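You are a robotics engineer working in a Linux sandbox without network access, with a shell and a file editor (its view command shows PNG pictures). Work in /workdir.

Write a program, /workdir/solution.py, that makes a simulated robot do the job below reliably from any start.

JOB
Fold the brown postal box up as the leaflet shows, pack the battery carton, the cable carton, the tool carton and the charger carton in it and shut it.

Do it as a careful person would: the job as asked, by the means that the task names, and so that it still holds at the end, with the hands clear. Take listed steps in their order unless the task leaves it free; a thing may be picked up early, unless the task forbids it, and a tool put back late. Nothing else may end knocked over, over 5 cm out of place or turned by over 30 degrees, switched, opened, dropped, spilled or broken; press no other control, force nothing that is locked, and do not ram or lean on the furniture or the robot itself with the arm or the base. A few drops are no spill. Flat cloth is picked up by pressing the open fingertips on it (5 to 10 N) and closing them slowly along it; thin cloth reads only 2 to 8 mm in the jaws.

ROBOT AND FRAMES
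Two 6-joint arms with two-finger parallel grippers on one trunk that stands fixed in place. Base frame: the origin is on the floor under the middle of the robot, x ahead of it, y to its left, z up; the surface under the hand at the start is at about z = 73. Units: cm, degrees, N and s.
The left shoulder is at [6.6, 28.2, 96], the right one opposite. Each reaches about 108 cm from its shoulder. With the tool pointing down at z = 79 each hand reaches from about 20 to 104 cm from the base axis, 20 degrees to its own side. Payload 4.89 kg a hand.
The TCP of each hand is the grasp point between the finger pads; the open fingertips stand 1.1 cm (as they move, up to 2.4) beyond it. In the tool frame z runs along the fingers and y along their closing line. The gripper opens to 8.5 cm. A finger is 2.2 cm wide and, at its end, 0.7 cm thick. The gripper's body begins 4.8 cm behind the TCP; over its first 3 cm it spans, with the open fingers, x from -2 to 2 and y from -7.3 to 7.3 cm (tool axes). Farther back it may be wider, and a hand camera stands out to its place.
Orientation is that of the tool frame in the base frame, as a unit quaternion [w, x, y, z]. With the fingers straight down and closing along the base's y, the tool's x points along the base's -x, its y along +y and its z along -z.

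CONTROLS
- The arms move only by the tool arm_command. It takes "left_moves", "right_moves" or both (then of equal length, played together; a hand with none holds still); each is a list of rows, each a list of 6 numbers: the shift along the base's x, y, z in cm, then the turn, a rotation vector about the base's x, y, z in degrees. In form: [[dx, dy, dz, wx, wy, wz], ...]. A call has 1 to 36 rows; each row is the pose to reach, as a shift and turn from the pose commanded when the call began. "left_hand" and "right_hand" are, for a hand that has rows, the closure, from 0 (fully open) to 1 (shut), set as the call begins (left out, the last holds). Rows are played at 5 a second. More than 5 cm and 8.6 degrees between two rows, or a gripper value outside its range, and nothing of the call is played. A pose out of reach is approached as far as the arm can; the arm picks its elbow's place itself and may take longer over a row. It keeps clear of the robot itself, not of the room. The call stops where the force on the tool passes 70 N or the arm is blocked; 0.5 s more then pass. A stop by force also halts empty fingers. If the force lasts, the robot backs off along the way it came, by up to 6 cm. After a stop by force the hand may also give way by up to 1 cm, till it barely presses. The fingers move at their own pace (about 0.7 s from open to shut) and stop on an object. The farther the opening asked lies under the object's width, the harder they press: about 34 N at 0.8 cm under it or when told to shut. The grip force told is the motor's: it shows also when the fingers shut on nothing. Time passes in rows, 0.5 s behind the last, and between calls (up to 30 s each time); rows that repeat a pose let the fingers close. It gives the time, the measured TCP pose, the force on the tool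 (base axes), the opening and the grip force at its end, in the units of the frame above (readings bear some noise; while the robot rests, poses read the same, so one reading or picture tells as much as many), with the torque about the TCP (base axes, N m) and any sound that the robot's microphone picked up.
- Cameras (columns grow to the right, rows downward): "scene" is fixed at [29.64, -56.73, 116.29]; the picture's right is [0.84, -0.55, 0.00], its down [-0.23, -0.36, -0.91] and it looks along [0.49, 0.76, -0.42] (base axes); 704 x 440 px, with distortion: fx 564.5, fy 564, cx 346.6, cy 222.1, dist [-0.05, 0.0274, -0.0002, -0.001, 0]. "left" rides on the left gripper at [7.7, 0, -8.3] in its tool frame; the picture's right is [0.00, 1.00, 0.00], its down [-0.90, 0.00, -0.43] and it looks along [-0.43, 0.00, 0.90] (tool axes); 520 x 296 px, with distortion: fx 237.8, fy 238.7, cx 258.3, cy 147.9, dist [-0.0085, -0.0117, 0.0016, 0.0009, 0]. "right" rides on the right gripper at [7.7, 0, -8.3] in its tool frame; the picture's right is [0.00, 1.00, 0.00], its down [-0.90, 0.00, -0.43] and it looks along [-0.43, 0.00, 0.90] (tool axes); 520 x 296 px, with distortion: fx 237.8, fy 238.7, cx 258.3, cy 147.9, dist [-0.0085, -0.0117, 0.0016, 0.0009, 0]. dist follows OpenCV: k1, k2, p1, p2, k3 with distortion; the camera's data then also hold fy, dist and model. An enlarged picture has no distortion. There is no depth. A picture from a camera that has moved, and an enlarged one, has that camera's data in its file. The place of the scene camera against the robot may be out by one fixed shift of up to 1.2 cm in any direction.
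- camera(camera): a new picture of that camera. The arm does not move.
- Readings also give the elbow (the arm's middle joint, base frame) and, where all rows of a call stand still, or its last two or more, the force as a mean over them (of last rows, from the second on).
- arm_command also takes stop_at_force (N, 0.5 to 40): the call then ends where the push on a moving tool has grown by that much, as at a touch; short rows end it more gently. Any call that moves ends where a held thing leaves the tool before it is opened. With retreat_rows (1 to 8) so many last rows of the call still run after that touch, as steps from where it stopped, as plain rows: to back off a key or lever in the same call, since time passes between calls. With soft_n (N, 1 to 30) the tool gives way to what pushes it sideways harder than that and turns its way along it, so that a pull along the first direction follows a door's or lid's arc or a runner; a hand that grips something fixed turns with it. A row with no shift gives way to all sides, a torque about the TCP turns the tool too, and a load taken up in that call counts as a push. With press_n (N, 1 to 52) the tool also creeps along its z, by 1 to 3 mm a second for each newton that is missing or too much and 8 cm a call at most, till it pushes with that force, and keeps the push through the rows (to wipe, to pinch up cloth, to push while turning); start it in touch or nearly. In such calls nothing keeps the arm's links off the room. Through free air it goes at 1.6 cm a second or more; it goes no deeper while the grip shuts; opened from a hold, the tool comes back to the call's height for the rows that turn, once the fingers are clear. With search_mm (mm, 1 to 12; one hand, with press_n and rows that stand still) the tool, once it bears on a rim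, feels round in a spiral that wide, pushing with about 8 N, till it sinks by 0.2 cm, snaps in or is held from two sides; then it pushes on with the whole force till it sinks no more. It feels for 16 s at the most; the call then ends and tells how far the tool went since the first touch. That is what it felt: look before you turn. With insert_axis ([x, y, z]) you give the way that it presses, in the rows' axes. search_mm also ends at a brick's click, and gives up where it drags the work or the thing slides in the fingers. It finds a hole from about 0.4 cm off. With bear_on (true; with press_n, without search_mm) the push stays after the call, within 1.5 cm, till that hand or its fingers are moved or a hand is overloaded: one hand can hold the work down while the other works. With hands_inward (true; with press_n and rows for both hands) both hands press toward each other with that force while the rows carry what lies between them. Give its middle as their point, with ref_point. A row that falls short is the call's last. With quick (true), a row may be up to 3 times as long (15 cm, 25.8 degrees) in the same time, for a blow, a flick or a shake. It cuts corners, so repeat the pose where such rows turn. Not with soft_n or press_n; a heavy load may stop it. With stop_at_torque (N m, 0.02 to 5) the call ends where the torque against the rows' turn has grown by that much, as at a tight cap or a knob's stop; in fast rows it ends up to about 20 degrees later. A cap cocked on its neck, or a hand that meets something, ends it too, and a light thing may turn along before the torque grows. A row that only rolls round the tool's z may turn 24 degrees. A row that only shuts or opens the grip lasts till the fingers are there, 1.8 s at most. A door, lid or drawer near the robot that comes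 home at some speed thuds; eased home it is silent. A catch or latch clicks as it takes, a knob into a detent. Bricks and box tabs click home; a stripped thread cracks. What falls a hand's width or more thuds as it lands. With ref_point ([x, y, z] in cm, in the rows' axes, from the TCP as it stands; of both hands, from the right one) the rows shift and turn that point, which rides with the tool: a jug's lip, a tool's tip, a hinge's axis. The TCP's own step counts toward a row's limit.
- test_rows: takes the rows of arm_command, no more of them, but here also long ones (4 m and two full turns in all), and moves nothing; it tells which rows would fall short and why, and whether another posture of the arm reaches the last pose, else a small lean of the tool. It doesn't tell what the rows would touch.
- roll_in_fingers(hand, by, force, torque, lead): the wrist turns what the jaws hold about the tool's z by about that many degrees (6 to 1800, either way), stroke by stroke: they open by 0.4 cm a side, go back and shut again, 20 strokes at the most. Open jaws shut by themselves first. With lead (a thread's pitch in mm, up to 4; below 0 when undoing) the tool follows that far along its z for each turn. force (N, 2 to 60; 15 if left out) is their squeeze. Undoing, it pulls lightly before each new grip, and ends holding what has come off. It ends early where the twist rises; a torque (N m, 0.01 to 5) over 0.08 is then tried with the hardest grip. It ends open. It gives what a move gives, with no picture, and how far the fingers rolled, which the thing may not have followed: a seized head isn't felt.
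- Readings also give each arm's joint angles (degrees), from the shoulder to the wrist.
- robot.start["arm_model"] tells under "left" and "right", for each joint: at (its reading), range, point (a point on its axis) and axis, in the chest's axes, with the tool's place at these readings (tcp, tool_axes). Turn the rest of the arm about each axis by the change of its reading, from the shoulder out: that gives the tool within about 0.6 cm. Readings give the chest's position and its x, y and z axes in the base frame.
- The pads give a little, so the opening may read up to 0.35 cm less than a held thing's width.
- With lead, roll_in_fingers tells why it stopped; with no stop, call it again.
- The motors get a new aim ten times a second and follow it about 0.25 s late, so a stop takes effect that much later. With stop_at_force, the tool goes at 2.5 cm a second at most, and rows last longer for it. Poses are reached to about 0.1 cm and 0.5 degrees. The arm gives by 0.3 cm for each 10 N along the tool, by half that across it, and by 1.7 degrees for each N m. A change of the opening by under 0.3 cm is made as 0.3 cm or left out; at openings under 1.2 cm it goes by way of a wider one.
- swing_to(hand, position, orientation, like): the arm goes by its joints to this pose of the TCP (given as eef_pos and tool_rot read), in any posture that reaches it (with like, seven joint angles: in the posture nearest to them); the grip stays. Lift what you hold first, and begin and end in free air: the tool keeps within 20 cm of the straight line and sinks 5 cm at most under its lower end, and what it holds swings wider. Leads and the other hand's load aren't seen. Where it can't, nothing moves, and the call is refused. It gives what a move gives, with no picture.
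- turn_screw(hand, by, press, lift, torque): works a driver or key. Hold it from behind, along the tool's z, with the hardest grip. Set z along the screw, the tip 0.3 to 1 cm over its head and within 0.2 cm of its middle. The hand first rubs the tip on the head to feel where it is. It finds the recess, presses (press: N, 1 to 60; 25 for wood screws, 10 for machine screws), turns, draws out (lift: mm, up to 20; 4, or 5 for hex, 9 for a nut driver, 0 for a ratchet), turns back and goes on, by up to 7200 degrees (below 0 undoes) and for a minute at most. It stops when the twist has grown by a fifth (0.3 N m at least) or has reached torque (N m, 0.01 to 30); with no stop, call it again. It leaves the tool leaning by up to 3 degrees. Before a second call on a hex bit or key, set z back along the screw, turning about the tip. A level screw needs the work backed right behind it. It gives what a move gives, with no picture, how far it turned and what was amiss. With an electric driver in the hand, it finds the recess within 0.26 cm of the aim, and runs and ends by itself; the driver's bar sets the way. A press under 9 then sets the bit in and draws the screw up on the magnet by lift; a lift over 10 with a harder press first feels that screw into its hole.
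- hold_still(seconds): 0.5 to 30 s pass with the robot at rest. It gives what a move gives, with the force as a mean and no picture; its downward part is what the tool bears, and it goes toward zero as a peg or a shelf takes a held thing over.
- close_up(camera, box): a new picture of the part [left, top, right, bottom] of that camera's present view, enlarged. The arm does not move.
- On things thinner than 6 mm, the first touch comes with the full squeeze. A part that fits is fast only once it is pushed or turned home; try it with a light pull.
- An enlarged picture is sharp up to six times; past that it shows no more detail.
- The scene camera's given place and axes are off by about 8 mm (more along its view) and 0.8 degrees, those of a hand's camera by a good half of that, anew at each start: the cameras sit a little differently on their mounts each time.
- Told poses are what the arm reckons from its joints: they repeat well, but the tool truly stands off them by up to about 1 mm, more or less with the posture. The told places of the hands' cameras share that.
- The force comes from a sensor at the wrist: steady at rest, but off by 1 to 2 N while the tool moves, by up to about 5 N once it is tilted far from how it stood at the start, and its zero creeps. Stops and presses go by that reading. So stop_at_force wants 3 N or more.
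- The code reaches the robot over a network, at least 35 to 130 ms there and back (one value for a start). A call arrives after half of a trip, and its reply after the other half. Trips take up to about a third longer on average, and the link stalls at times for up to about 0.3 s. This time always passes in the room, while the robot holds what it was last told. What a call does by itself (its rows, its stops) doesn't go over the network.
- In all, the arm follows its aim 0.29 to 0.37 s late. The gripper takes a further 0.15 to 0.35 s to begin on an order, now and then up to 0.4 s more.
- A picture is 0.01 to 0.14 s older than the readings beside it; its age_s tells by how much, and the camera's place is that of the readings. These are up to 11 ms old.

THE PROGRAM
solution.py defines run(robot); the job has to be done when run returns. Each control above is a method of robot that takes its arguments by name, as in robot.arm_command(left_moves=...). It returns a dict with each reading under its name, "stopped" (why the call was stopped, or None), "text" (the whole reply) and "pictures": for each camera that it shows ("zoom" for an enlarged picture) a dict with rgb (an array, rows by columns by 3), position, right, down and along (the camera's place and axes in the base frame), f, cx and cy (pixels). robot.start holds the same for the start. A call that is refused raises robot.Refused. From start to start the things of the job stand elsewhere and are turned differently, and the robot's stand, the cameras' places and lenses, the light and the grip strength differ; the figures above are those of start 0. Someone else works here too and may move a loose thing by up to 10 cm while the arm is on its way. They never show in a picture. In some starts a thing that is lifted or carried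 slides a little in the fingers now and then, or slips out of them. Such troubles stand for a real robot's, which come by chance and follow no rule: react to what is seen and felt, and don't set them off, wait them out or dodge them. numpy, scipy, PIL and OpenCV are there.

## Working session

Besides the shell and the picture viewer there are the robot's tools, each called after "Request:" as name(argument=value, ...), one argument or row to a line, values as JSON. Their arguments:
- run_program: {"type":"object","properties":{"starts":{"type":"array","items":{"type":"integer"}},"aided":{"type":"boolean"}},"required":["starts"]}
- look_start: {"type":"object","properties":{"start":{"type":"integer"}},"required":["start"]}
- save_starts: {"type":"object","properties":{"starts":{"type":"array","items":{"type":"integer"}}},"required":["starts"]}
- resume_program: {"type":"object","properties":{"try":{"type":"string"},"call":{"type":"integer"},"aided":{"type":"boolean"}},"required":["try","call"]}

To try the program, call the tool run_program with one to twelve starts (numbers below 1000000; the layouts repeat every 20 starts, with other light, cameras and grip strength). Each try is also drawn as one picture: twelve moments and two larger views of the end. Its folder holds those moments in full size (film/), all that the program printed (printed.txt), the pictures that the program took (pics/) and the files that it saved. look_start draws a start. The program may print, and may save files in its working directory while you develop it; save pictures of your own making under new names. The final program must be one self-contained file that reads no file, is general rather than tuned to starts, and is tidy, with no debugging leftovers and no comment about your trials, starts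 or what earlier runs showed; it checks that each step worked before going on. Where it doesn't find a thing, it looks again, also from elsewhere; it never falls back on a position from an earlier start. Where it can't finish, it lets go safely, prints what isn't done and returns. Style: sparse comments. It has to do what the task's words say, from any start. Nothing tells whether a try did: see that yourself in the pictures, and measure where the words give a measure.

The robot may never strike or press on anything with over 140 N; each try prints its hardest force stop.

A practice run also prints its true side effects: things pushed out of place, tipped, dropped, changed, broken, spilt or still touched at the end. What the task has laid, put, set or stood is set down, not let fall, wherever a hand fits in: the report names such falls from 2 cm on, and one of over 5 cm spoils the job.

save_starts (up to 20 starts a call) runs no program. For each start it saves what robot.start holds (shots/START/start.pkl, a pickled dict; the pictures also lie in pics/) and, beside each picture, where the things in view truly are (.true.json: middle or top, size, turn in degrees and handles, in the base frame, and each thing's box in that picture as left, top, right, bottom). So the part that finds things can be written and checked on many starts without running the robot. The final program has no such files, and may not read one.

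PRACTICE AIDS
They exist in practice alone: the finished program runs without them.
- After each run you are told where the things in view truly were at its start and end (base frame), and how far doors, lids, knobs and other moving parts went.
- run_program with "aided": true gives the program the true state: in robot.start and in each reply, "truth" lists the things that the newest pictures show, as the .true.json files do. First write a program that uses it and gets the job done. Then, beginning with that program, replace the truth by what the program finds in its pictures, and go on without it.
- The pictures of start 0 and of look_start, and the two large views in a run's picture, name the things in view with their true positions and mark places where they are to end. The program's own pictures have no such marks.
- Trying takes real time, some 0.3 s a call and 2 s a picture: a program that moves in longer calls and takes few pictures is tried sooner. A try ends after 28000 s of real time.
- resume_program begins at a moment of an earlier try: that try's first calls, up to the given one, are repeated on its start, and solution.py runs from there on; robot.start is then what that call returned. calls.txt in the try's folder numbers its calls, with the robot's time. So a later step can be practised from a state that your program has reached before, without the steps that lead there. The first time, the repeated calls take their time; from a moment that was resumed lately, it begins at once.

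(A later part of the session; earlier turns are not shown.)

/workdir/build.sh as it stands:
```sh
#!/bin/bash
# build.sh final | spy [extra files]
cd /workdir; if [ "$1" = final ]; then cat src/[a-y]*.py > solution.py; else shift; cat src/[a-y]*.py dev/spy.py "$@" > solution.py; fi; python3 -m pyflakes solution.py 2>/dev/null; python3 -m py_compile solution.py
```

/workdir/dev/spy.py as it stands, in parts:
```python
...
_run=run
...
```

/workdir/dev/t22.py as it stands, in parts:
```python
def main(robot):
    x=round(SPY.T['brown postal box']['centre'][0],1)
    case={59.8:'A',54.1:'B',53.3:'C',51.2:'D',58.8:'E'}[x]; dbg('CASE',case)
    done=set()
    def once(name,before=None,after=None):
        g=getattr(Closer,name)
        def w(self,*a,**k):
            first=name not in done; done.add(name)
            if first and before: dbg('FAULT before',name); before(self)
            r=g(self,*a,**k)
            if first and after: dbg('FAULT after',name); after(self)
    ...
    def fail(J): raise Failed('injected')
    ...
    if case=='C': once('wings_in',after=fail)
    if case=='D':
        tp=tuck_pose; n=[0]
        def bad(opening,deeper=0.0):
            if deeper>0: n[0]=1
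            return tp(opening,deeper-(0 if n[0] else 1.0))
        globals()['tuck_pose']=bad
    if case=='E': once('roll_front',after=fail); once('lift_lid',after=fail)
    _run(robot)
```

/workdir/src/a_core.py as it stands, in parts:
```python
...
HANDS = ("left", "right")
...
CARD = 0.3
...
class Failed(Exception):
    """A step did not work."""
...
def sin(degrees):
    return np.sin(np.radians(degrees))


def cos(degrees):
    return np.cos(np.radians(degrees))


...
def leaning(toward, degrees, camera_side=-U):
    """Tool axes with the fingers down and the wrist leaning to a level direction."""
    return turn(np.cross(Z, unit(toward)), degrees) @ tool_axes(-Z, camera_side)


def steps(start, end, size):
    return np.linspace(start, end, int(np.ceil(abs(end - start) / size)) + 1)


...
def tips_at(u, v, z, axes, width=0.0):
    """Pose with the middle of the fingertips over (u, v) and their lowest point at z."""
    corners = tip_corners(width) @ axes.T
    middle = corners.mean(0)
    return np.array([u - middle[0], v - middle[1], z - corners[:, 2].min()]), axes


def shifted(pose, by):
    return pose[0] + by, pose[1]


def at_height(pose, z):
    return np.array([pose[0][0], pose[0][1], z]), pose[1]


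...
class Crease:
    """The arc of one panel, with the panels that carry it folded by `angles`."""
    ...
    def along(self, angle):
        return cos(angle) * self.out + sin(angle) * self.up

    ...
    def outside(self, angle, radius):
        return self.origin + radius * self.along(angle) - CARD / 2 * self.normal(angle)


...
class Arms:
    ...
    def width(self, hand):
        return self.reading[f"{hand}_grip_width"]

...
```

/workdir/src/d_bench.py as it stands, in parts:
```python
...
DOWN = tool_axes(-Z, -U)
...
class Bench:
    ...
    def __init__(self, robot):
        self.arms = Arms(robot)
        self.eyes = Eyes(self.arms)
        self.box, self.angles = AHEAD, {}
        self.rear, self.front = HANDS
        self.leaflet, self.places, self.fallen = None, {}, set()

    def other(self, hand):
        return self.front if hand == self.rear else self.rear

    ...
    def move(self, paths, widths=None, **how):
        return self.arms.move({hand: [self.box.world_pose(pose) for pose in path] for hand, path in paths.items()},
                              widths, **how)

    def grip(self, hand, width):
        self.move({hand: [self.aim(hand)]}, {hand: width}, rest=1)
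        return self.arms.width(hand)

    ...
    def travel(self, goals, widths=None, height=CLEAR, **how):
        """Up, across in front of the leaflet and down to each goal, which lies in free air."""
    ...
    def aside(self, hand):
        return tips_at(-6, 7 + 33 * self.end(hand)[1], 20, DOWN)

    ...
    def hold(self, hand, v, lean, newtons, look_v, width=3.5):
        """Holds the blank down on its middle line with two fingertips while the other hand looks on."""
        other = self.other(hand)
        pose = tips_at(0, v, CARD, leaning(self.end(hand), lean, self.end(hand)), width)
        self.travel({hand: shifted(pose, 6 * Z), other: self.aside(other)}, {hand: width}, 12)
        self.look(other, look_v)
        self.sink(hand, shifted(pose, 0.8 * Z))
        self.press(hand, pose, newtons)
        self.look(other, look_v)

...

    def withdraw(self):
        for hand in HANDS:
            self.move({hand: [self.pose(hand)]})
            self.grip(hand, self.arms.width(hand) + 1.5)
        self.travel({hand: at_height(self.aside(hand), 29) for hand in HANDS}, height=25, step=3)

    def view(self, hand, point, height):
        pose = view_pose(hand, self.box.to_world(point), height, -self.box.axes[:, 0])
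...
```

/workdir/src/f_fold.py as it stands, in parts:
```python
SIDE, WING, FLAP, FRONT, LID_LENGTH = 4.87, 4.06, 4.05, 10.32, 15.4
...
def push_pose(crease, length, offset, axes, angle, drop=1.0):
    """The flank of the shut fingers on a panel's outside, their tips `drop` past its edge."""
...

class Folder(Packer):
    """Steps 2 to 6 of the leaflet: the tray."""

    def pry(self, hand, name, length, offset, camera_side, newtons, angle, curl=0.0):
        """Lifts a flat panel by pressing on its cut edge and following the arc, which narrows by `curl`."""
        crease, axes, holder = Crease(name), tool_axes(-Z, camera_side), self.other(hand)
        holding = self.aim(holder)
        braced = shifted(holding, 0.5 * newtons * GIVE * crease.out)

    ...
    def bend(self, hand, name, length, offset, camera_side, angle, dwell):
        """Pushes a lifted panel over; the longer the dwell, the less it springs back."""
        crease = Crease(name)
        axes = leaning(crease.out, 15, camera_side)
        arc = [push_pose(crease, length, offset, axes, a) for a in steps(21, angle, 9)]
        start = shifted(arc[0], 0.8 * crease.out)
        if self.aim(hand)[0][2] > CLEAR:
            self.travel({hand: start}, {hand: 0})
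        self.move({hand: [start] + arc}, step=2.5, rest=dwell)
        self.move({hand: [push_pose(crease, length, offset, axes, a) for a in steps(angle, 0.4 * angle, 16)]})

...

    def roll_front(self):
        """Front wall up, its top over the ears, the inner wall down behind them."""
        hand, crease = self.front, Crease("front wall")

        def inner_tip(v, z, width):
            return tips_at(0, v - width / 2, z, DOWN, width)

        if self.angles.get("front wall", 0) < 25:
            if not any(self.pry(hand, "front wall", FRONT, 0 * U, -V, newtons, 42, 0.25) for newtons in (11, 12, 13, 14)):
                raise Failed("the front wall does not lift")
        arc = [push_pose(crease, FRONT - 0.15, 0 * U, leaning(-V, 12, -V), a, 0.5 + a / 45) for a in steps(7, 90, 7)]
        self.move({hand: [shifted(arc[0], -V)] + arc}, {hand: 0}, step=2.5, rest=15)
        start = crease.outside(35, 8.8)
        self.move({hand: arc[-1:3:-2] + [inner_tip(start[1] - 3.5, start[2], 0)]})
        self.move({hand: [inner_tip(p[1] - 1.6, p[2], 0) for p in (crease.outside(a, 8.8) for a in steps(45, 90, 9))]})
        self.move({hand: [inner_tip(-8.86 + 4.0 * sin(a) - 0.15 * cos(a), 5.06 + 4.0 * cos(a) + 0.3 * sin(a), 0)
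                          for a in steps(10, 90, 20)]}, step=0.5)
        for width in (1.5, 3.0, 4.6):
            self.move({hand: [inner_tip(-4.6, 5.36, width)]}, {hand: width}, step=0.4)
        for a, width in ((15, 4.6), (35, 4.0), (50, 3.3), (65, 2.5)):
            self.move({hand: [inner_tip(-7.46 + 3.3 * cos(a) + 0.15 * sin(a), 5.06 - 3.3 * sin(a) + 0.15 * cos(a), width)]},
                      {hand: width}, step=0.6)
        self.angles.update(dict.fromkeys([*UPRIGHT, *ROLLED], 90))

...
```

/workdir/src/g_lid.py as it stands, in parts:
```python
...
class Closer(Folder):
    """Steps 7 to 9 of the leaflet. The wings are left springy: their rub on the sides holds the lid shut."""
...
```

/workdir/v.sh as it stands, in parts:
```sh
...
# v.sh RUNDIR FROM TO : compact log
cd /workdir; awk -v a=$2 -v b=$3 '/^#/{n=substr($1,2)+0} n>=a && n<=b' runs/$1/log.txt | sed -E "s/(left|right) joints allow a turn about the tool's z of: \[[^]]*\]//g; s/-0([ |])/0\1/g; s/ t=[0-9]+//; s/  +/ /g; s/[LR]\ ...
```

```bash
cd /workdir && python3 - <<'E'
p='src/f_fold.py'; s=open(p).read()
s=s.replace("arc = [push_pose(crease, length, offset, axes, a) for a in steps(21, angle, 9)]","arc = [push_pose(crease, length, offset, axes, a, min(0.55 + a / 150, 1)) for a in steps(21, angle, 9)]")
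old=s[s.index("    def roll_front(self):"):s.index("        for width in (1.5, 3.0, 4.6):")]
new='''    def raise_front(self):
        """Front wall up, and its top over the ears."""
        hand, crease = self.front, Crease("front wall")
        if self.angles.get("front wall", 0) < 25:
            if not any(self.pry(hand, "front wall", FRONT, 0 * U, -V, newtons, 42, 0.25) for newtons in (11, 12, 13, 14)):
                raise Failed("the front wall does not lift")
        arc = [push_pose(crease, FRONT - 0.15, 0 * U, leaning(-V, 12, -V), a, 0.5 + a / 45) for a in steps(7, 90, 7)]
        self.move({hand: [shifted(arc[0], -V)] + arc}, {hand: 0}, step=2.5, rest=15)
        start = crease.outside(35, 8.8)
        self.move({hand: arc[-1:3:-2] + [inner_tip(start[1] - 3.5, start[2])]})
        self.move({hand: [inner_tip(p[1] - 1.6, p[2]) for p in (crease.outside(a, 8.8) for a in steps(45, 90, 9))]})
        self.move({hand: [inner_tip(-8.86 + 4.0 * sin(a) - 0.15 * cos(a), 5.06 + 4.0 * cos(a) + 0.3 * sin(a))
                          for a in steps(10, 90, 20)]}, step=0.5)

    def roll_front(self):
        """Takes the inner wall down behind the ears. A wall that has sprung open again is pushed back over first."""
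        hand = self.front
        if "wall top" in self.angles:
            self.travel({hand: inner_tip(-8.6, 10)}, {hand: 0})
            self.move({hand: [inner_tip(-8.6, 6.8), inner_tip(-4.86, 5.36)]}, step=0.4, guard=25)
        else:
            self.raise_front()
'''
s=s.replace(old,new)
s=s.replace('''class Folder(Packer):''','''def inner_tip(v, z, width=0.0):
    """Pose on the box's middle line with the pad of the rearward finger at v."""
    return tips_at(0, v - width / 2, z, DOWN, width)


class Folder(Packer):''')
open(p,'w').write(s)
p='dev/t22.py'; s=open(p).read()
s=s.replace("{59.8:'A',54.1:'B',53.3:'C',51.2:'D',58.8:'E'}","{54.4:'F',58.8:'E'}")
s=s.replace("    _run(robot)","""    if case=='F':
        def half(J): J.move({J.front: [tips_at(0, -7.0, 0.7, DOWN, 2.6)]}, step=0.5); fail(J)
        once('pinch_front',before=half)
    _run(robot)""")
open(p,'w').write(s)
E
./build.sh spy dev/t22.py
```

```text
(no output)
```

Request:
run_program(
  starts=[2,8],
  aided=true,
)

```text
start 2: the program ran to its end; ended at 381 s after 155 calls; force stops 0; side effects: none; picture: runs/047_start2/film.png
truly, at the start (base frame, cm): brown postal box middle [54.4, 18.0, 73.1], turned -174.0 degrees; battery carton middle [42.2, 43.3, 73.8], turned 58.0 degrees; brown postal box inside top [54.4, 17.8, 73.3], turned -174.0 degrees; cable carton middle [55.9, 42.4, 74.0], turned 48.0 degrees; tool carton middle [49.0, -22.8, 73.9], turned 36.0 degrees; charger carton middle [60.6, -32.5, 74.2], turned -164.0 degrees; brown postal box inner wall middle [52.8, 34.1, 73.1], turned to 0.0 degrees (shut 90.0, open 0.0); brown postal box wall top middle [53.1, 31.3, 73.1], turned to -0.0 degrees (shut 90.0, open 0.0); brown postal box front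 wall middle [53.4, 28.6, 73.1], turned to -0.0 degrees (shut 90.0, open 0.0); brown postal box left front ear middle [64.4, 29.7, 73.1], turned to -0.0 degrees (shut 90.0, open 0.0); brown postal box right front ear middle [42.3, 27.6, 73.1], turned to -0.0 degrees (shut 90.0, open 0.0); brown postal box lid middle [56.4, -2.7, 73.1], turned to 0.0 degrees (shut 90.0, open 0.0); brown postal box left side middle [65.4, 19.0, 73.1], turned to 0.0 degrees (shut 90.0, open 0.0); brown postal box lid flap middle [57.3, -12.3, 73.1], turned to 0.0 degrees (shut 90.0, open 0.0); postal box leaflet middle [79.0, 1.5, 86.3], turned -89.0 degrees; brown postal box right lid wing middle [46.4, -3.9, 73.1], turned to 0.0 degrees (shut 90.0, open 0.0)
truly, at the end (base frame, cm): brown postal box middle [55.5, 82.6, 6.6], turned 162.0 degrees; battery carton middle [42.2, 43.3, 73.8], turned 58.0 degrees; brown postal box inside top [55.6, 82.7, 6.4], turned 162.0 degrees; cable carton middle [55.9, 42.4, 74.0], turned 48.0 degrees; tool carton middle [49.0, -22.8, 73.9], turned 36.0 degrees; charger carton middle [60.6, -32.5, 74.2], turned -164.0 degrees; open yellow phone middle [43.5, -49.5, 74.3], turned -90.0 degrees; new screen middle [52.5, -49.5, 74.0], turned -90.0 degrees; wooden parts rest middle [52.5, -49.5, 73.4], turned -90.0 degrees; red pressure pad middle [61.5, -49.5, 74.3], turned -90.0 degrees
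truly, parts that move: brown postal box inner wall turns from 90 (shut) to 0 (open) degrees: 0 at the start, 0 to 57.9 on the way, 45 at the end; brown postal box wall top turns from 90 (shut) to 0 (open) degrees: -0 at the start, -0 to 97.9 on the way, 87.4 at the end; brown postal box front wall turns from 90 (shut) to 0 (open) degrees: -0 at the start, -0.1 to 92.2 on the way, 86.8 at the end; brown postal box left front ear turns from 90 (shut) to 0 (open) degrees: -0 at the start, -24.3 to 156.2 on the way, 89.4 at the end; brown postal box right front ear turns from 90 (shut) to 0 (open) degrees: -0 at the start, -27.9 to 156.6 on the way, 89.4 at the end; brown postal box lid turns from 90 (shut) to 0 (open) degrees: 0 at the start, -0.3 to 0.2 on the way, -0.1 at the end; brown postal box left side turns from 90 (shut) to 0 (open) degrees: 0 at the start, 0 to 144.9 on the way, 89.5 at the end; brown postal box lid flap turns from 90 (shut) to 0 (open) degrees: 0 at the start, 0 to 0 on the way, 0 at the end
Could not roll the front wall over: injected
Could not roll the front wall over: the box is not in sight
Could not roll the front wall over: the box is not in sight
Could not roll the front wall over: the box is not in sight
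Not done: roll the front wall over, pack the cartons, crease the lid's wings, crease the lid's flap, shut the lid

start 8: the program ran to its end; ended at 533 s after 215 calls; force stops 3, the hardest at 80 N; side effects: none; picture: runs/047_start8/film.png
truly, at the start (base frame, cm): brown postal box middle [58.8, -3.5, 73.1], turned 30.0 degrees; battery carton middle [56.9, 36.5, 73.8], turned -175.0 degrees; brown postal box inside top [58.7, -3.4, 73.3], turned 30.0 degrees; cable carton middle [67.4, 39.1, 74.0], turned -87.0 degrees; tool carton middle [62.2, -35.7, 73.9], turned -155.0 degrees; charger carton middle [49.0, -22.4, 74.2], turned 33.0 degrees; brown postal box right lid wing middle [56.9, 19.8, 73.1], turned to 0.0 degrees (shut 90.0, open 0.0); brown postal box inner wall middle [66.9, -17.5, 73.1], turned to -0.0 degrees (shut 90.0, open 0.0); brown postal box right back ear middle [63.0, 11.2, 73.1], turned to 0.0 degrees (shut 90.0, open 0.0); brown postal box wall top middle [65.6, -15.1, 73.1], turned to -0.0 degrees (shut 90.0, open 0.0); red pressure pad middle [71.5, -49.5, 74.3], turned -90.0 degrees; brown postal box front wall middle [64.1, -12.7, 73.1], turned to -0.0 degrees (shut 90.0, open 0.0); brown postal box lid middle [48.3, 14.4, 73.1], turned to 0.0 degrees (shut 90.0, open 0.0); new screen middle [62.5, -49.5, 74.0], turned -90.0 degrees; postal box leaflet middle [88.3, 8.0, 86.3], turned -87.0 degrees; brown postal box left front ear middle [54.6, -18.4, 73.1], turned to -0.0 degrees (shut 90.0, open 0.0)
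truly, at the end (base frame, cm): brown postal box middle [60.6, -3.1, 73.2], turned 3.0 degrees; battery carton middle [56.9, 36.5, 73.8], turned -175.0 degrees; brown postal box inside top [60.6, -2.9, 73.3], turned 3.0 degrees; cable carton middle [67.4, 39.1, 74.0], turned -87.0 degrees; tool carton middle [62.2, -35.7, 73.9], turned -155.0 degrees; charger carton middle [49.0, -22.4, 74.2], turned 33.0 degrees; brown postal box inner wall middle [61.2, -13.5, 79.1], turned to 16.4 degrees (shut 90.0, open 0.0); brown postal box wall top middle [61.2, -14.8, 76.7], turned to 62.4 degrees (shut 90.0, open 0.0); brown postal box lid flap middle [58.9, 27.3, 73.2], turned to 0.1 degrees (shut 90.0, open 0.0); brown postal box left front ear middle [55.1, -11.2, 75.8], turned to 90.6 degrees (shut 90.0, open 0.0); brown postal box front wall middle [61.1, -13.1, 74.8], turned to 41.4 degrees (shut 90.0, open 0.0); open yellow phone middle [53.5, -49.5, 74.3], turned -90.0 degrees; brown postal box right front ear middle [66.9, -10.6, 75.8], turned to 88.9 degrees (shut 90.0, open 0.0); brown postal box left lid wing middle [49.3, 17.4, 73.1], turned to 0.0 degrees (shut 90.0, open 0.0); brown postal box lid middle [59.4, 17.6, 73.1], turned to 0.0 degrees (shut 90.0, open 0.0); new screen middle [62.5, -49.5, 74.0], turned -90.0 degrees
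truly, parts that move: brown postal box right lid wing turns from 90 (shut) to 0 (open) degrees: 0 at the start, 0 to 0.2 on the way, 0.2 at the end; brown postal box inner wall turns from 90 (shut) to 0 (open) degrees: -0 at the start, -0 to 49.8 on the way, 16.4 at the end; brown postal box right back ear turns from 90 (shut) to 0 (open) degrees: 0 at the start, -24.3 to 154.4 on the way, 88.5 at the end; brown postal box wall top turns from 90 (shut) to 0 (open) degrees: -0 at the start, -0 to 106.4 on the way, 62.4 at the end; brown postal box front wall turns from 90 (shut) to 0 (open) degrees: -0 at the start, -0.1 to 92.3 on the way, 41.4 at the end; brown postal box lid turns from 90 (shut) to 0 (open) degrees: 0 at the start, -0.3 to 0.1 on the way, 0 at the end; brown postal box left front ear turns from 90 (shut) to 0 (open) degrees: -0 at the start, -26 to 157.4 on the way, 90.6 at the end; brown postal box left side turns from 90 (shut) to 0 (open) degrees: 0 at the start, 0 to 145.5 on the way, 86.8 at the end
Could not roll the front wall over: injected
Could not roll the front wall over: stopped in row 3 (right hand): the force on the tool passed its limit at 78 N (the readings are from after the stop); the commanded pose is now the measured one
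Could not roll the front wall over: stopped in row 3 (right hand): the force on the tool passed its limit at 79 N (the readings are from after the stop); the commanded pose is now the measured one
Could not roll the front wall over: stopped in row 3 (right hand): the force on the tool passed its limit at 80 N (the readings are from after the stop); the commanded pose is now the measured one
Not done: roll the front wall over, pack the cartons, crease the lid's wings, crease the lid's flap, shut the lid
```

```bash
cd /workdir && awk '/FAULT/{f=1} f' runs/047_start2/log.txt | grep -vE "FIND" | head -9 | cut -c1-150; echo;  awk '/FAULT/{f=1} f' runs/047_start8/log.txt | grep -E "roll_front|pinch|withdraw.travel" | head -16 | sed -E 's/stopped in row.*/STOP/; s/ t=[0-9]+//' | cut -c1-130; grep -E "roll_front|raise_front" runs/047_start8/log.txt | sed -n '9,19p' | cut -c1-110
```

```text
FAULT before pinch_front
#125 t=333 close_front.half: LFe=91 RFe=91 I=58 L(0 3 6|2.7) R(-0 -2 35|3.8)
PRINT Could not roll the front wall over: injected
#126 t=334 withdraw:  L(2 1 -0|2.7) R(0 -2 36|3.8)
#127 t=335 withdraw.grip: LFe=90 RFe=90 T=96 I=49 L(-0 -1 2|4.2) R(-0 -2 35|3.8)
#128 t=337 withdraw:  L(0 -1 2|4.2) R(1 -2 2|3.4) stopped in row 1 (right hand): the held thing left the tool; the commanded pose is now the measured 
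#129 t=338 withdraw: F=89 T=97 L(0 -1 2|4.2) R(-0 -4 5|3.5)
#130 t=340 withdraw.grip: RBe=89 F=88 T=92 I=44 brow[50.4 18.1 73.1 -180] L(-0 -1 1|4.2) R(-1 -2 1|5.0)
#131 t=346 withdraw.travel: LFe=89 RFe=89 LBe=70 RBe=72 F=87 T=87 I=45 B=-2 brow[44.4 37.4 98.1 180 tilt5] L(0 -1 -0|4.4) R(0 -1 0|4.9)

FAULT after roll_front
#130 withdraw.travel: LFe=89 RFe=88 F=52 T=57 I=26 L(0 -1 -0|4.7) R(-0 0 0|4.1)
#142 close_front.roll_front.travel:  L(0 -3 34|3.6) R(0 -0 1|0.0)
#143 close_front.roll_front: F=76 T=73 I=30 L(-0 -3 34|3.6) R(-0 -1 1|0.0)
#144 close_front.roll_front: Rs=87 LFe=87 RFe=87 F=69 T=75 I=32 L(-0 -3 34|3.6) R(1 1 3|1.5)
#145 close_front.roll_front: LFe=85 RFe=85 F=53 T=79 I=33 L(-0 -3 34|3.6) R(1 0 3|3.0)
#146 close_front.roll_front: Rs=86 F=40 T=75 I=32 L(-0 -3 34|3.6) R(0 -1 2|4.6)
#147 close_front.roll_front: Ls=90 Rs=90 LFe=89 RFe=89 RBe=88 F=38 T=87 I=35 L(0 -3 34|3.6) R(-1 -2 8|4.6)
#148 close_front.roll_front: F=37 T=92 I=30 L(1 -3 33|3.6) R(-6 -8 29|4.2)
#149 close_front.roll_front: Ls=91 Rs=91 LFe=88 RFe=88 F=36 T=98 I=24 L(2 -3 32|3.6) R(-8 -11 44|3.5)
#150 close_front.roll_front: F=34 T=103 I=19 L(2 -1 34|3.7) R(-10 -14 50|2.8)
#151 close_front.pinch_front: Ls=90 Rs=90 LFe=87 RFe=87 F=28 T=95 I=30 L(-2 -2 6|3.4) R(-1 -1 3|4.0) STOP
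#156 withdraw.travel: F=41 T=61 I=26 L(1 -1 0|5.0) R(0 0 0|4.4)
#157 withdraw.travel.settle:  L(1 -1 0|5.0) R(-0 0 0|4.4)
#171 close_front.roll_front.travel:  L(-1 -3 36|3.7) R(0 -1 1|0.0)
#172 roll_front.travel.settle:  L(-2 -3 36|3.7) R(-0 -1 1|0.0)
#117 t=328 close_front.roll_front.raise_front: F=81 T=10 I=3 L(-1 -1 34|3.4) R(0 -2 1|0.0)
#118 t=332 close_front.roll_front.raise_front: Ls=82 Rs=82 LFe=107 RFe=107 F=92 T=58 I=21 L(-1 -1 34|3.4) R(-1
#119 t=333 close_front.roll_front: Ls=83 Rs=83 T=59 I=23 L(-1 -1 34|3.4) R(-0 0 8|1.6)
#120 t=335 close_front.roll_front: T=60 L(-1 -1 34|3.4) R(-0 0 6|3.1)
#121 t=336 close_front.roll_front: Ls=84 Rs=84 RFe=106 T=61 I=22 L(-1 -1 34|3.4) R(-1 0 7|4.6)
#122 t=338 close_front.roll_front: Ls=87 Rs=87 LFe=106 F=91 T=68 I=29 L(-1 -2 34|3.4) R(-1 2 8|4.7)
#123 t=339 close_front.roll_front: Ls=91 Rs=91 LFe=94 RFe=94 T=93 I=26 L(-1 -1 34|3.4) R(-1 -1 5|4.1)
#124 t=341 close_front.roll_front: LFe=93 RFe=93 T=98 I=33 L(-1 -1 34|3.4) R(-1 0 8|3.4)
#125 t=342 close_front.roll_front: LFe=92 RFe=92 I=49 L(-1 -1 34|3.4) R(0 1 7|2.5)
FAULT after roll_front
#142 t=382 close_front.roll_front.travel:  L(0 -3 34|3.6) R(0 -0 1|0.0)
```

```bash
cd /workdir && python3 - <<'E'
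p='src/f_fold.py'; s=open(p).read()
s=s.replace("inner_tip(-8.6, 10)","inner_tip(-9.8, 10)").replace("[inner_tip(-8.6, 6.8), inner_tip(-4.86, 5.36)]","[inner_tip(-9.8, 5.8), inner_tip(-4.86, 5.36)]")
open(p,'w').write(s)
p='src/d_bench.py'; s=open(p).read()
s=s.replace("""        self.rear, self.front = HANDS
""","""        self.rear, self.front = HANDS
        self.holder = self.rear
""")
s=s.replace("""        other = self.other(hand)
        pose = tips_at(0, v, CARD""","""        self.holder, other = hand, self.other(hand)
        pose = tips_at(0, v, CARD""")
s=s.replace("""    def withdraw(self):
        for hand in HANDS:
            self.move({hand: [self.pose(hand)]})
            self.grip(hand, self.arms.width(hand) + 1.5)
        self.travel({hand: at_height(self.aside(hand), 29) for hand in HANDS}, height=25, step=3)
""","""    def withdraw(self):
        \"\"\"Lets go. The hand that holds the box down goes last, so that the other can't lift it along.\"\"\"
        for hand in (self.other(self.holder), self.holder):
            self.move({hand: [self.pose(hand)]})
            self.grip(hand, self.arms.width(hand) + 1.5)
            self.travel({hand: at_height(self.aside(hand), 29)}, height=25, step=2)
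""")
open(p,'w').write(s)
E
./build.sh spy dev/t22.py
```

```text
(no output)
```

Request:
run_program(
  starts=[2,8],
  aided=true,
)

```text
start 2: the program ran to its end; ended at 626 s after 259 calls; force stops 0; side effects: none; picture: runs/048_start2/film.png
truly, at the start (base frame, cm): brown postal box middle [54.4, 18.0, 73.1], turned -174.0 degrees; battery carton middle [42.2, 43.3, 73.8], turned 58.0 degrees; brown postal box inside top [54.4, 17.8, 73.3], turned -174.0 degrees; cable carton middle [55.9, 42.4, 74.0], turned 48.0 degrees; tool carton middle [49.0, -22.8, 73.9], turned 36.0 degrees; charger carton middle [60.6, -32.5, 74.2], turned -164.0 degrees; brown postal box inner wall middle [52.8, 34.1, 73.1], turned to 0.0 degrees (shut 90.0, open 0.0); brown postal box wall top middle [53.1, 31.3, 73.1], turned to -0.0 degrees (shut 90.0, open 0.0); brown postal box front wall middle [53.4, 28.6, 73.1], turned to -0.0 degrees (shut 90.0, open 0.0); brown postal box left front ear middle [64.4, 29.7, 73.1], turned to -0.0 degrees (shut 90.0, open 0.0); brown postal box right front ear middle [42.3, 27.6, 73.1], turned to -0.0 degrees (shut 90.0, open 0.0); brown postal box lid middle [56.4, -2.7, 73.1], turned to 0.0 degrees (shut 90.0, open 0.0); brown postal box left side middle [65.4, 19.0, 73.1], turned to 0.0 degrees (shut 90.0, open 0.0); brown postal box lid flap middle [57.3, -12.3, 73.1], turned to 0.0 degrees (shut 90.0, open 0.0); postal box leaflet middle [79.0, 1.5, 86.3], turned -89.0 degrees; brown postal box right lid wing middle [46.4, -3.9, 73.1], turned to 0.0 degrees (shut 90.0, open 0.0)
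truly, at the end (base frame, cm): brown postal box middle [50.2, 17.8, 73.1], turned -180.0 degrees; battery carton middle [42.2, 43.3, 73.8], turned 58.0 degrees; brown postal box inside top [50.2, 17.6, 73.3], turned -180.0 degrees; cable carton middle [55.9, 42.4, 74.0], turned 48.0 degrees; tool carton middle [49.0, -22.8, 73.9], turned 36.0 degrees; charger carton middle [60.6, -32.5, 74.2], turned -164.0 degrees; brown postal box inner wall middle [50.2, 27.3, 79.2], turned to 31.3 degrees (shut 90.0, open 0.0); brown postal box wall top middle [50.2, 29.1, 77.2], turned to 56.3 degrees (shut 90.0, open 0.0); brown postal box lid flap middle [50.5, -12.6, 73.2], turned to 0.0 degrees (shut 90.0, open 0.0); brown postal box right front ear middle [44.3, 25.7, 75.7], turned to 87.7 degrees (shut 90.0, open 0.0); brown postal box front wall middle [50.2, 27.6, 75.0], turned to 48.8 degrees (shut 90.0, open 0.0); brown postal box left front ear middle [56.1, 25.8, 75.8], turned to 87.4 degrees (shut 90.0, open 0.0); brown postal box right lid wing middle [40.3, -3.3, 73.2], turned to 0.0 degrees (shut 90.0, open 0.0); brown postal box lid middle [50.4, -2.9, 73.2], turned to -0.2 degrees (shut 90.0, open 0.0); brown postal box right side middle [41.5, 17.8, 75.6], turned to 87.1 degrees (shut 90.0, open 0.0); brown postal box left lid wing middle [60.5, -3.2, 73.2], turned to 0.0 degrees (shut 90.0, open 0.0)
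truly, parts that move: brown postal box inner wall turns from 90 (shut) to 0 (open) degrees: 0 at the start, 0 to 59.9 on the way, 31.3 at the end; brown postal box wall top turns from 90 (shut) to 0 (open) degrees: -0 at the start, -0 to 97.4 on the way, 56.3 at the end; brown postal box front wall turns from 90 (shut) to 0 (open) degrees: -0 at the start, -0.1 to 92.2 on the way, 48.8 at the end; brown postal box left front ear turns from 90 (shut) to 0 (open) degrees: -0 at the start, -25 to 155.8 on the way, 87.4 at the end; brown postal box right front ear turns from 90 (shut) to 0 (open) degrees: -0 at the start, -27.8 to 156.1 on the way, 87.7 at the end; brown postal box lid turns from 90 (shut) to 0 (open) degrees: 0 at the start, -0.3 to 0.2 on the way, -0.2 at the end; brown postal box left side turns from 90 (shut) to 0 (open) degrees: 0 at the start, 0 to 145.1 on the way, 86.5 at the end; brown postal box lid flap turns from 90 (shut) to 0 (open) degrees: 0 at the start, 0 to 0 on the way, 0 at the end
Could not roll the front wall over: injected
Could not roll the front wall over: the inner wall does not close
Could not roll the front wall over: the inner wall does not close
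Could not roll the front wall over: the inner wall does not close
Not done: roll the front wall over, pack the cartons, crease the lid's wings, crease the lid's flap, shut the lid

start 8: the program ran to its end; ended at 576 s after 218 calls; force stops 3, the hardest at 78 N; side effects: none; picture: runs/048_start8/film.png
truly, at the start (base frame, cm): brown postal box middle [58.8, -3.5, 73.1], turned 30.0 degrees; battery carton middle [56.9, 36.5, 73.8], turned -175.0 degrees; brown postal box inside top [58.7, -3.4, 73.3], turned 30.0 degrees; cable carton middle [67.4, 39.1, 74.0], turned -87.0 degrees; tool carton middle [62.2, -35.7, 73.9], turned -155.0 degrees; charger carton middle [49.0, -22.4, 74.2], turned 33.0 degrees; brown postal box right lid wing middle [56.9, 19.8, 73.1], turned to 0.0 degrees (shut 90.0, open 0.0); brown postal box inner wall middle [66.9, -17.5, 73.1], turned to -0.0 degrees (shut 90.0, open 0.0); brown postal box right back ear middle [63.0, 11.2, 73.1], turned to 0.0 degrees (shut 90.0, open 0.0); brown postal box wall top middle [65.6, -15.1, 73.1], turned to -0.0 degrees (shut 90.0, open 0.0); red pressure pad middle [71.5, -49.5, 74.3], turned -90.0 degrees; brown postal box front wall middle [64.1, -12.7, 73.1], turned to -0.0 degrees (shut 90.0, open 0.0); brown postal box lid middle [48.3, 14.4, 73.1], turned to 0.0 degrees (shut 90.0, open 0.0); new screen middle [62.5, -49.5, 74.0], turned -90.0 degrees; postal box leaflet middle [88.3, 8.0, 86.3], turned -87.0 degrees; brown postal box left front ear middle [54.6, -18.4, 73.1], turned to -0.0 degrees (shut 90.0, open 0.0)
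truly, at the end (base frame, cm): brown postal box middle [60.5, -2.4, 73.2], turned 2.0 degrees; battery carton middle [56.9, 36.5, 73.8], turned -175.0 degrees; brown postal box inside top [60.5, -2.3, 73.3], turned 2.0 degrees; cable carton middle [67.4, 39.1, 74.0], turned -87.0 degrees; tool carton middle [62.2, -35.7, 73.9], turned -155.0 degrees; charger carton middle [49.0, -22.4, 74.2], turned 33.0 degrees; brown postal box inner wall middle [60.9, -12.7, 79.5], turned to 3.1 degrees (shut 90.0, open 0.0); brown postal box wall top middle [60.9, -13.9, 77.0], turned to 67.3 degrees (shut 90.0, open 0.0); brown postal box lid flap middle [59.4, 27.9, 73.2], turned to 0.0 degrees (shut 90.0, open 0.0); brown postal box left front ear middle [54.9, -10.6, 75.8], turned to 87.7 degrees (shut 90.0, open 0.0); brown postal box front wall middle [60.9, -12.3, 74.9], turned to 45.6 degrees (shut 90.0, open 0.0); brown postal box right front ear middle [66.7, -10.2, 75.8], turned to 87.5 degrees (shut 90.0, open 0.0); open yellow phone middle [53.5, -49.5, 74.3], turned -90.0 degrees; brown postal box left lid wing middle [49.7, 18.2, 73.2], turned to 0.0 degrees (shut 90.0, open 0.0); brown postal box lid middle [59.8, 18.3, 73.1], turned to 0.0 degrees (shut 90.0, open 0.0); new screen middle [62.5, -49.5, 74.0], turned -90.0 degrees
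truly, parts that move: brown postal box right lid wing turns from 90 (shut) to 0 (open) degrees: 0 at the start, 0 to 0.1 on the way, 0.1 at the end; brown postal box inner wall turns from 90 (shut) to 0 (open) degrees: -0 at the start, -10.3 to 48.9 on the way, 3.1 at the end; brown postal box right back ear turns from 90 (shut) to 0 (open) degrees: 0 at the start, -24.9 to 154.9 on the way, 88.7 at the end; brown postal box wall top turns from 90 (shut) to 0 (open) degrees: -0 at the start, -0 to 117.5 on the way, 67.3 at the end; brown postal box front wall turns from 90 (shut) to 0 (open) degrees: -0 at the start, -0.1 to 92.1 on the way, 45.6 at the end; brown postal box lid turns from 90 (shut) to 0 (open) degrees: 0 at the start, -0.3 to 0 on the way, 0 at the end; brown postal box left front ear turns from 90 (shut) to 0 (open) degrees: -0 at the start, -24.5 to 157.6 on the way, 87.7 at the end; brown postal box left side turns from 90 (shut) to 0 (open) degrees: 0 at the start, 0 to 144.9 on the way, 86.5 at the end
Could not roll the front wall over: injected
Could not roll the front wall over: stopped in row 3 (right hand): the force on the tool passed its limit at 78 N (the readings are from after the stop); the commanded pose is now the measured one
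Could not roll the front wall over: stopped in row 3 (right hand): the force on the tool passed its limit at 78 N (the readings are from after the stop); the commanded pose is now the measured one
Could not roll the front wall over: stopped in row 3 (right hand): the force on the tool passed its limit at 78 N (the readings are from after the stop); the commanded pose is now the measured one
Not done: roll the front wall over, pack the cartons, crease the lid's wings, crease the lid's flap, shut the lid
```

```bash
cd /workdir && for s in 2 8; do awk '/FAULT/{f=1} f' runs/048_start$s/log.txt | grep -E "roll_front|pinch|withdraw.travel|take_stock.box" | head -14 | sed -E 's/stopped in row.*/STOP/; s/ t=[0-9]+//' | cut -c1-120; echo; done
```

```text
FAULT before pinch_front
#132 withdraw.travel: Ls=86 Rs=87 LFe=89 RFe=89 F=52 T=56 I=31 brow[50.4 17.7 73.1 -180] L(0 -0 0|4.2) R(-4 -4 39|3.8)
#135 withdraw.travel:  L(-0 -0 -0|4.2) R(-0 0 -0|5.0)
#136 withdraw.travel:  L(-0 -0 0|4.2) R(-0 -0 -1|5.0)
  FIT take_stock.box.fit 0.87 [50.7 17.6 -0.5] err [ 0.16 -0.14] fw=53
#148 close_front.roll_front.travel:  L(0 -0 1|0.0) R(1 -2 35|3.8)
#149 close_front.roll_front: Ls=87 LFe=90 F=74 T=71 I=36 L(-0 0 1|0.0) R(0 -2 35|3.8)
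#150 close_front.roll_front: Ls=88 Rs=88 LFe=87 RFe=87 F=65 T=72 I=40 L(-0 -2 2|1.5) R(0 -2 35|3.8)
#151 close_front.roll_front: LFe=86 RFe=86 F=56 T=74 L(-1 -2 3|3.0) R(0 -2 35|3.8)
#152 close_front.roll_front: Ls=86 Rs=87 F=40 T=72 I=38 L(-0 -0 1|4.6) R(0 -2 35|3.8)
#153 close_front.roll_front: Ls=90 Rs=91 LFe=89 RFe=88 F=39 T=83 I=40 L(-2 3 10|4.8) R(0 -2 35|3.8)
#154 close_front.roll_front: Ls=91 F=38 T=90 I=33 L(-7 10 33|4.5) R(2 -1 34|3.8)
#155 close_front.roll_front: RFe=89 F=37 T=95 I=27 L(-10 15 45|4.0) R(2 -2 34|3.8)
#156 close_front.roll_front: Ls=87 Rs=87 LFe=129 RFe=128 F=60 T=79 I=36 L(1 -0 8|4.8) R(-0 -2 35|3.8)

FAULT after roll_front
#127 withdraw.travel: Ls=87 Rs=86 LFe=89 RFe=88 F=52 T=54 I=24 L(-1 -1 34|3.4) R(0 0 1|4.0)
#130 withdraw.travel:  L(0 -1 -0|4.7) R(-0 1 1|4.0)
#131 withdraw.travel:  L(0 -1 0|4.7) R(0 0 1|4.0)
  FIT take_stock.box.fit 0.88 [60.1 -3.7 1.7] err [-0.11 -0.16] fw=52
#143 close_front.roll_front.travel:  L(-2 -1 34|3.7) R(-0 -1 1|0.0)
#144 close_front.roll_front: RFe=89 F=81 T=72 I=28 L(-2 -1 34|3.7) R(0 -2 2|0.0)
#145 close_front.roll_front: Ls=87 Rs=87 RFe=88 F=74 T=74 I=31 L(-2 -1 34|3.7) R(0 1 2|1.5)
#146 close_front.roll_front: Rs=86 I=32 L(-2 -1 34|3.7) R(0 -0 2|3.0)
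#147 close_front.roll_front: F=62 T=67 I=26 L(-2 -1 34|3.7) R(-1 -1 3|4.6)
#148 close_front.roll_front: Rs=87 LFe=90 RFe=89 F=61 T=83 I=25 L(-1 -1 34|3.6) R(-2 -4 16|4.7)
#149 close_front.roll_front: Ls=90 Rs=90 LFe=89 RFe=88 F=59 T=98 I=13 L(-1 -1 33|3.6) R(-8 -9 35|4.3)
#150 close_front.roll_front: F=58 T=103 I=6 L(-0 -1 32|3.6) R(-10 -13 46|3.6)
#151 close_front.roll_front: LFe=88 L(0 -1 32|3.6) R(-13 -9 57|3.6)
```

```bash
cd /workdir && python3 - <<'E'
p='src/f_fold.py'; s=open(p).read()
opening='''        for width in (1.5, 3.0, 4.6):
            self.move({hand: [inner_tip(-4.6, 5.36, width)]}, {hand: width}, step=0.4)
'''
s=s.replace(opening,'')
s=s.replace('''                          for a in steps(10, 90, 20)]}, step=0.5)
''','''                          for a in steps(10, 90, 20)]}, step=0.5)
'''+opening)
s=s.replace("self.travel({hand: inner_tip(-9.8, 10)}, {hand: 0})","self.travel({hand: inner_tip(-9.8, 10, 5.4)}, {hand: 5.4})")
s=s.replace("[inner_tip(-9.8, 5.8), inner_tip(-4.86, 5.36)]}, step=0.4, guard=25)","[inner_tip(v, z, 5.4) for v, z in ((-9.8, 5.8), (-4.2, 5.36), (-3.6, 4.4))]}, step=0.4)")
open(p,'w').write(s)
E
cat >> dev/t22.py <<'E'
def _stop(self): raise SystemError('test ends here')
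Closer.pack=_stop
E
./build.sh spy dev/t22.py
```

```text
(no output)
```

Request:
run_program(
  starts=[2,8],
  aided=true,
)

```text
start 2: the program ran to its end; ended at 481 s after 191 calls; force stops 1, the hardest at 71 N; side effects: none; picture: runs/049_start2/film.png
truly, at the start (base frame, cm): brown postal box middle [54.4, 18.0, 73.1], turned -174.0 degrees; battery carton middle [42.2, 43.3, 73.8], turned 58.0 degrees; brown postal box inside top [54.4, 17.8, 73.3], turned -174.0 degrees; cable carton middle [55.9, 42.4, 74.0], turned 48.0 degrees; tool carton middle [49.0, -22.8, 73.9], turned 36.0 degrees; charger carton middle [60.6, -32.5, 74.2], turned -164.0 degrees; brown postal box inner wall middle [52.8, 34.1, 73.1], turned to 0.0 degrees (shut 90.0, open 0.0); brown postal box wall top middle [53.1, 31.3, 73.1], turned to -0.0 degrees (shut 90.0, open 0.0); brown postal box front wall middle [53.4, 28.6, 73.1], turned to -0.0 degrees (shut 90.0, open 0.0); brown postal box left front ear middle [64.4, 29.7, 73.1], turned to -0.0 degrees (shut 90.0, open 0.0); brown postal box right front ear middle [42.3, 27.6, 73.1], turned to -0.0 degrees (shut 90.0, open 0.0); brown postal box lid middle [56.4, -2.7, 73.1], turned to 0.0 degrees (shut 90.0, open 0.0); brown postal box left side middle [65.4, 19.0, 73.1], turned to 0.0 degrees (shut 90.0, open 0.0); brown postal box lid flap middle [57.3, -12.3, 73.1], turned to 0.0 degrees (shut 90.0, open 0.0); postal box leaflet middle [79.0, 1.5, 86.3], turned -89.0 degrees; brown postal box right lid wing middle [46.4, -3.9, 73.1], turned to 0.0 degrees (shut 90.0, open 0.0)
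truly, at the end (base frame, cm): brown postal box middle [50.4, 17.1, 73.1], turned -179.0 degrees; battery carton middle [39.7, 35.2, 73.8], turned 46.0 degrees; brown postal box inside top [50.4, 16.9, 73.3], turned -179.0 degrees; cable carton middle [55.9, 42.4, 74.0], turned 48.0 degrees; tool carton middle [49.0, -22.8, 73.9], turned 36.0 degrees; charger carton middle [60.6, -32.5, 74.2], turned -164.0 degrees; brown postal box wall top middle [50.3, 24.9, 78.0], turned to 94.6 degrees (shut 90.0, open 0.0); brown postal box inner wall middle [50.3, 24.5, 75.6], turned to 84.6 degrees (shut 90.0, open 0.0); brown postal box front wall middle [50.3, 25.3, 75.6], turned to 89.4 degrees (shut 90.0, open 0.0); brown postal box right back ear middle [44.6, 9.1, 75.6], turned to 89.1 degrees (shut 90.0, open 0.0); brown postal box right front ear middle [44.6, 24.8, 75.6], turned to 89.6 degrees (shut 90.0, open 0.0); brown postal box left front ear middle [56.0, 25.0, 75.6], turned to 89.6 degrees (shut 90.0, open 0.0); brown postal box left back ear middle [56.4, 9.2, 75.6], turned to 87.7 degrees (shut 90.0, open 0.0); brown postal box back wall middle [50.5, 6.4, 73.2], turned to 0.2 degrees (shut 90.0, open 0.0); brown postal box right side middle [41.7, 17.0, 75.6], turned to 89.8 degrees (shut 90.0, open 0.0); brown postal box left side middle [59.0, 17.2, 75.6], turned to 89.8 degrees (shut 90.0, open 0.0)
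truly, parts that move: brown postal box inner wall turns from 90 (shut) to 0 (open) degrees: 0 at the start, -28.8 to 108.7 on the way, 84.6 at the end; brown postal box wall top turns from 90 (shut) to 0 (open) degrees: -0 at the start, -0 to 131.4 on the way, 94.6 at the end; brown postal box front wall turns from 90 (shut) to 0 (open) degrees: -0 at the start, -0.1 to 92.1 on the way, 89.4 at the end; brown postal box left front ear turns from 90 (shut) to 0 (open) degrees: -0 at the start, -25.1 to 155.3 on the way, 89.6 at the end; brown postal box right front ear turns from 90 (shut) to 0 (open) degrees: -0 at the start, -27.9 to 157.1 on the way, 89.6 at the end; brown postal box lid turns from 90 (shut) to 0 (open) degrees: 0 at the start, -0.3 to 0.2 on the way, -0 at the end; brown postal box left side turns from 90 (shut) to 0 (open) degrees: 0 at the start, 0 to 145.2 on the way, 89.8 at the end; brown postal box lid flap turns from 90 (shut) to 0 (open) degrees: 0 at the start, 0 to 0 on the way, 0 at the end
Could not roll the front wall over: injected
Could not roll the front wall over: stopped in row 3 (left hand): the force on the tool passed its limit at 71 N (the readings are from after the stop); the commanded pose is now the measured one

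start 8: the program ran to its end; ended at 425 s after 162 calls; force stops 0; side effects: none; picture: runs/049_start8/film.png
truly, at the start (base frame, cm): brown postal box middle [58.8, -3.5, 73.1], turned 30.0 degrees; battery carton middle [56.9, 36.5, 73.8], turned -175.0 degrees; brown postal box inside top [58.7, -3.4, 73.3], turned 30.0 degrees; cable carton middle [67.4, 39.1, 74.0], turned -87.0 degrees; tool carton middle [62.2, -35.7, 73.9], turned -155.0 degrees; charger carton middle [49.0, -22.4, 74.2], turned 33.0 degrees; brown postal box right lid wing middle [56.9, 19.8, 73.1], turned to 0.0 degrees (shut 90.0, open 0.0); brown postal box inner wall middle [66.9, -17.5, 73.1], turned to -0.0 degrees (shut 90.0, open 0.0); brown postal box right back ear middle [63.0, 11.2, 73.1], turned to 0.0 degrees (shut 90.0, open 0.0); brown postal box wall top middle [65.6, -15.1, 73.1], turned to -0.0 degrees (shut 90.0, open 0.0); red pressure pad middle [71.5, -49.5, 74.3], turned -90.0 degrees; brown postal box front wall middle [64.1, -12.7, 73.1], turned to -0.0 degrees (shut 90.0, open 0.0); brown postal box lid middle [48.3, 14.4, 73.1], turned to 0.0 degrees (shut 90.0, open 0.0); new screen middle [62.5, -49.5, 74.0], turned -90.0 degrees; postal box leaflet middle [88.3, 8.0, 86.3], turned -87.0 degrees; brown postal box left front ear middle [54.6, -18.4, 73.1], turned to -0.0 degrees (shut 90.0, open 0.0)
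truly, at the end (base frame, cm): brown postal box middle [60.5, -3.2, 73.1], turned 2.0 degrees; battery carton middle [56.9, 36.5, 73.8], turned -175.0 degrees; brown postal box inside top [60.5, -3.0, 73.3], turned 2.0 degrees; cable carton middle [67.4, 39.1, 74.0], turned -87.0 degrees; tool carton middle [62.2, -35.7, 73.9], turned -155.0 degrees; charger carton middle [49.0, -22.4, 74.2], turned 33.0 degrees; brown postal box wall top middle [60.8, -11.1, 78.0], turned to 91.2 degrees (shut 90.0, open 0.0); brown postal box inner wall middle [60.8, -10.7, 75.6], turned to 87.9 degrees (shut 90.0, open 0.0); brown postal box front wall middle [60.9, -11.4, 75.6], turned to 89.4 degrees (shut 90.0, open 0.0); brown postal box left front ear middle [55.1, -11.3, 75.6], turned to 89.6 degrees (shut 90.0, open 0.0); brown postal box left back ear middle [54.3, 4.4, 75.6], turned to 90.1 degrees (shut 90.0, open 0.0); brown postal box right front ear middle [66.6, -10.8, 75.6], turned to 89.6 degrees (shut 90.0, open 0.0); brown postal box right back ear middle [66.1, 4.9, 75.6], turned to 89.0 degrees (shut 90.0, open 0.0); brown postal box left side middle [51.8, -3.6, 75.6], turned to 89.3 degrees (shut 90.0, open 0.0); brown postal box back wall middle [60.1, 7.4, 73.2], turned to 0.1 degrees (shut 90.0, open 0.0); brown postal box right side middle [69.2, -2.9, 75.6], turned to 89.3 degrees (shut 90.0, open 0.0)
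truly, parts that move: brown postal box right lid wing turns from 90 (shut) to 0 (open) degrees: 0 at the start, 0 to 0 on the way, 0 at the end; brown postal box inner wall turns from 90 (shut) to 0 (open) degrees: -0 at the start, -0 to 109.2 on the way, 87.9 at the end; brown postal box right back ear turns from 90 (shut) to 0 (open) degrees: 0 at the start, -23.6 to 155 on the way, 89 at the end; brown postal box wall top turns from 90 (shut) to 0 (open) degrees: -0 at the start, -0 to 98.4 on the way, 91.2 at the end; brown postal box front wall turns from 90 (shut) to 0 (open) degrees: -0 at the start, -0.1 to 92 on the way, 89.4 at the end; brown postal box lid turns from 90 (shut) to 0 (open) degrees: 0 at the start, -0.3 to 0 on the way, -0 at the end; brown postal box left front ear turns from 90 (shut) to 0 (open) degrees: -0 at the start, -24.3 to 156.5 on the way, 89.6 at the end; brown postal box left side turns from 90 (shut) to 0 (open) degrees: 0 at the start, 0 to 144.8 on the way, 89.3 at the end
Could not roll the front wall over: injected
```

```bash
cd /workdir && for s in 2 8; do awk '/FAULT/{f=1} f' runs/049_start$s/log.txt | grep -E "roll_front|pinch" | head -10 | sed -E 's/stopped in row.*/STOP/; s/ t=[0-9]+//' | cut -c1-120; echo; done
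```

```text
FAULT before pinch_front
#144 close_front.roll_front.travel:  L(0 -0 1|5.4) R(-1 -2 34|3.8)
#145 close_front.roll_front: Ls=87 LFe=90 RFe=90 F=62 T=82 I=28 L(-3 5 14|5.7) R(-0 -2 33|3.8)
#146 close_front.roll_front: Ls=88 Rs=89 LFe=92 RFe=92 F=63 T=87 I=23 L(-3 5 18|4.8) R(0 -2 33|3.8)
#147 close_front.roll_front: Ls=90 Rs=90 LFe=90 RFe=90 F=62 T=102 I=6 L(-7 8 35|4.5) R(0 -2 33|3.8)
#148 close_front.roll_front: LFe=89 RFe=89 F=61 T=123 I=-22 L(-12 13 47|3.9) R(2 -4 32|3.8)
#149 close_front.roll_front: Ls=91 Rs=91 LFe=88 RFe=88 F=56 T=131 I=-29 L(-12 17 54|3.8) R(2 -4 32|3.8)
#150 close_front.pinch_front: Ls=87 Rs=88 F=42 T=114 I=-2 brow[50.4 17.1 73.1 -179] L(-2 5 8|3.2) R(-2 -6 7|3.5) STOP
#171 close_front.roll_front.travel:  L(0 -0 1|5.4) R(0 -4 34|3.8)
#172 close_front.roll_front: Ls=92 Rs=91 LFe=108 RFe=105 F=85 T=91 I=11 L(1 0 4|5.4) R(0 -4 34|3.8)

FAULT after roll_front
#144 close_front.roll_front.travel:  L(-1 -2 35|3.6) R(0 -1 1|5.5)
#145 close_front.roll_front: Ls=87 Rs=87 LFe=91 RFe=92 F=86 T=74 I=32 L(-2 -2 34|3.6) R(0 -1 2|5.5)
#146 close_front.roll_front: LFe=89 RFe=89 F=85 T=76 I=33 L(-1 -2 34|3.6) R(-1 1 2|4.6)
#147 close_front.roll_front: Ls=89 Rs=89 F=87 T=86 I=39 L(-2 -2 34|3.6) R(-1 -0 3|4.0)
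#148 close_front.roll_front: Ls=90 Rs=90 LFe=90 RFe=90 F=88 T=96 I=40 L(-2 -2 34|3.6) R(0 0 5|3.3)
#149 close_front.roll_front: T=97 I=52 L(-1 -2 34|3.6) R(0 2 5|2.5)
#150 close_front.pinch_front: F=89 I=62 L(-1 -3 34|3.6) R(0 0 5|2.5)
#151 close_front.pinch_front: Ls=88 Rs=88 F=90 T=71 I=109 L(-1 -2 34|3.6) R(-1 -8 8|1.0)
#152 close_front.pinch_front: T=68 I=108 L(-1 -8 34|3.6) R(2 17 -4|1.4)
```

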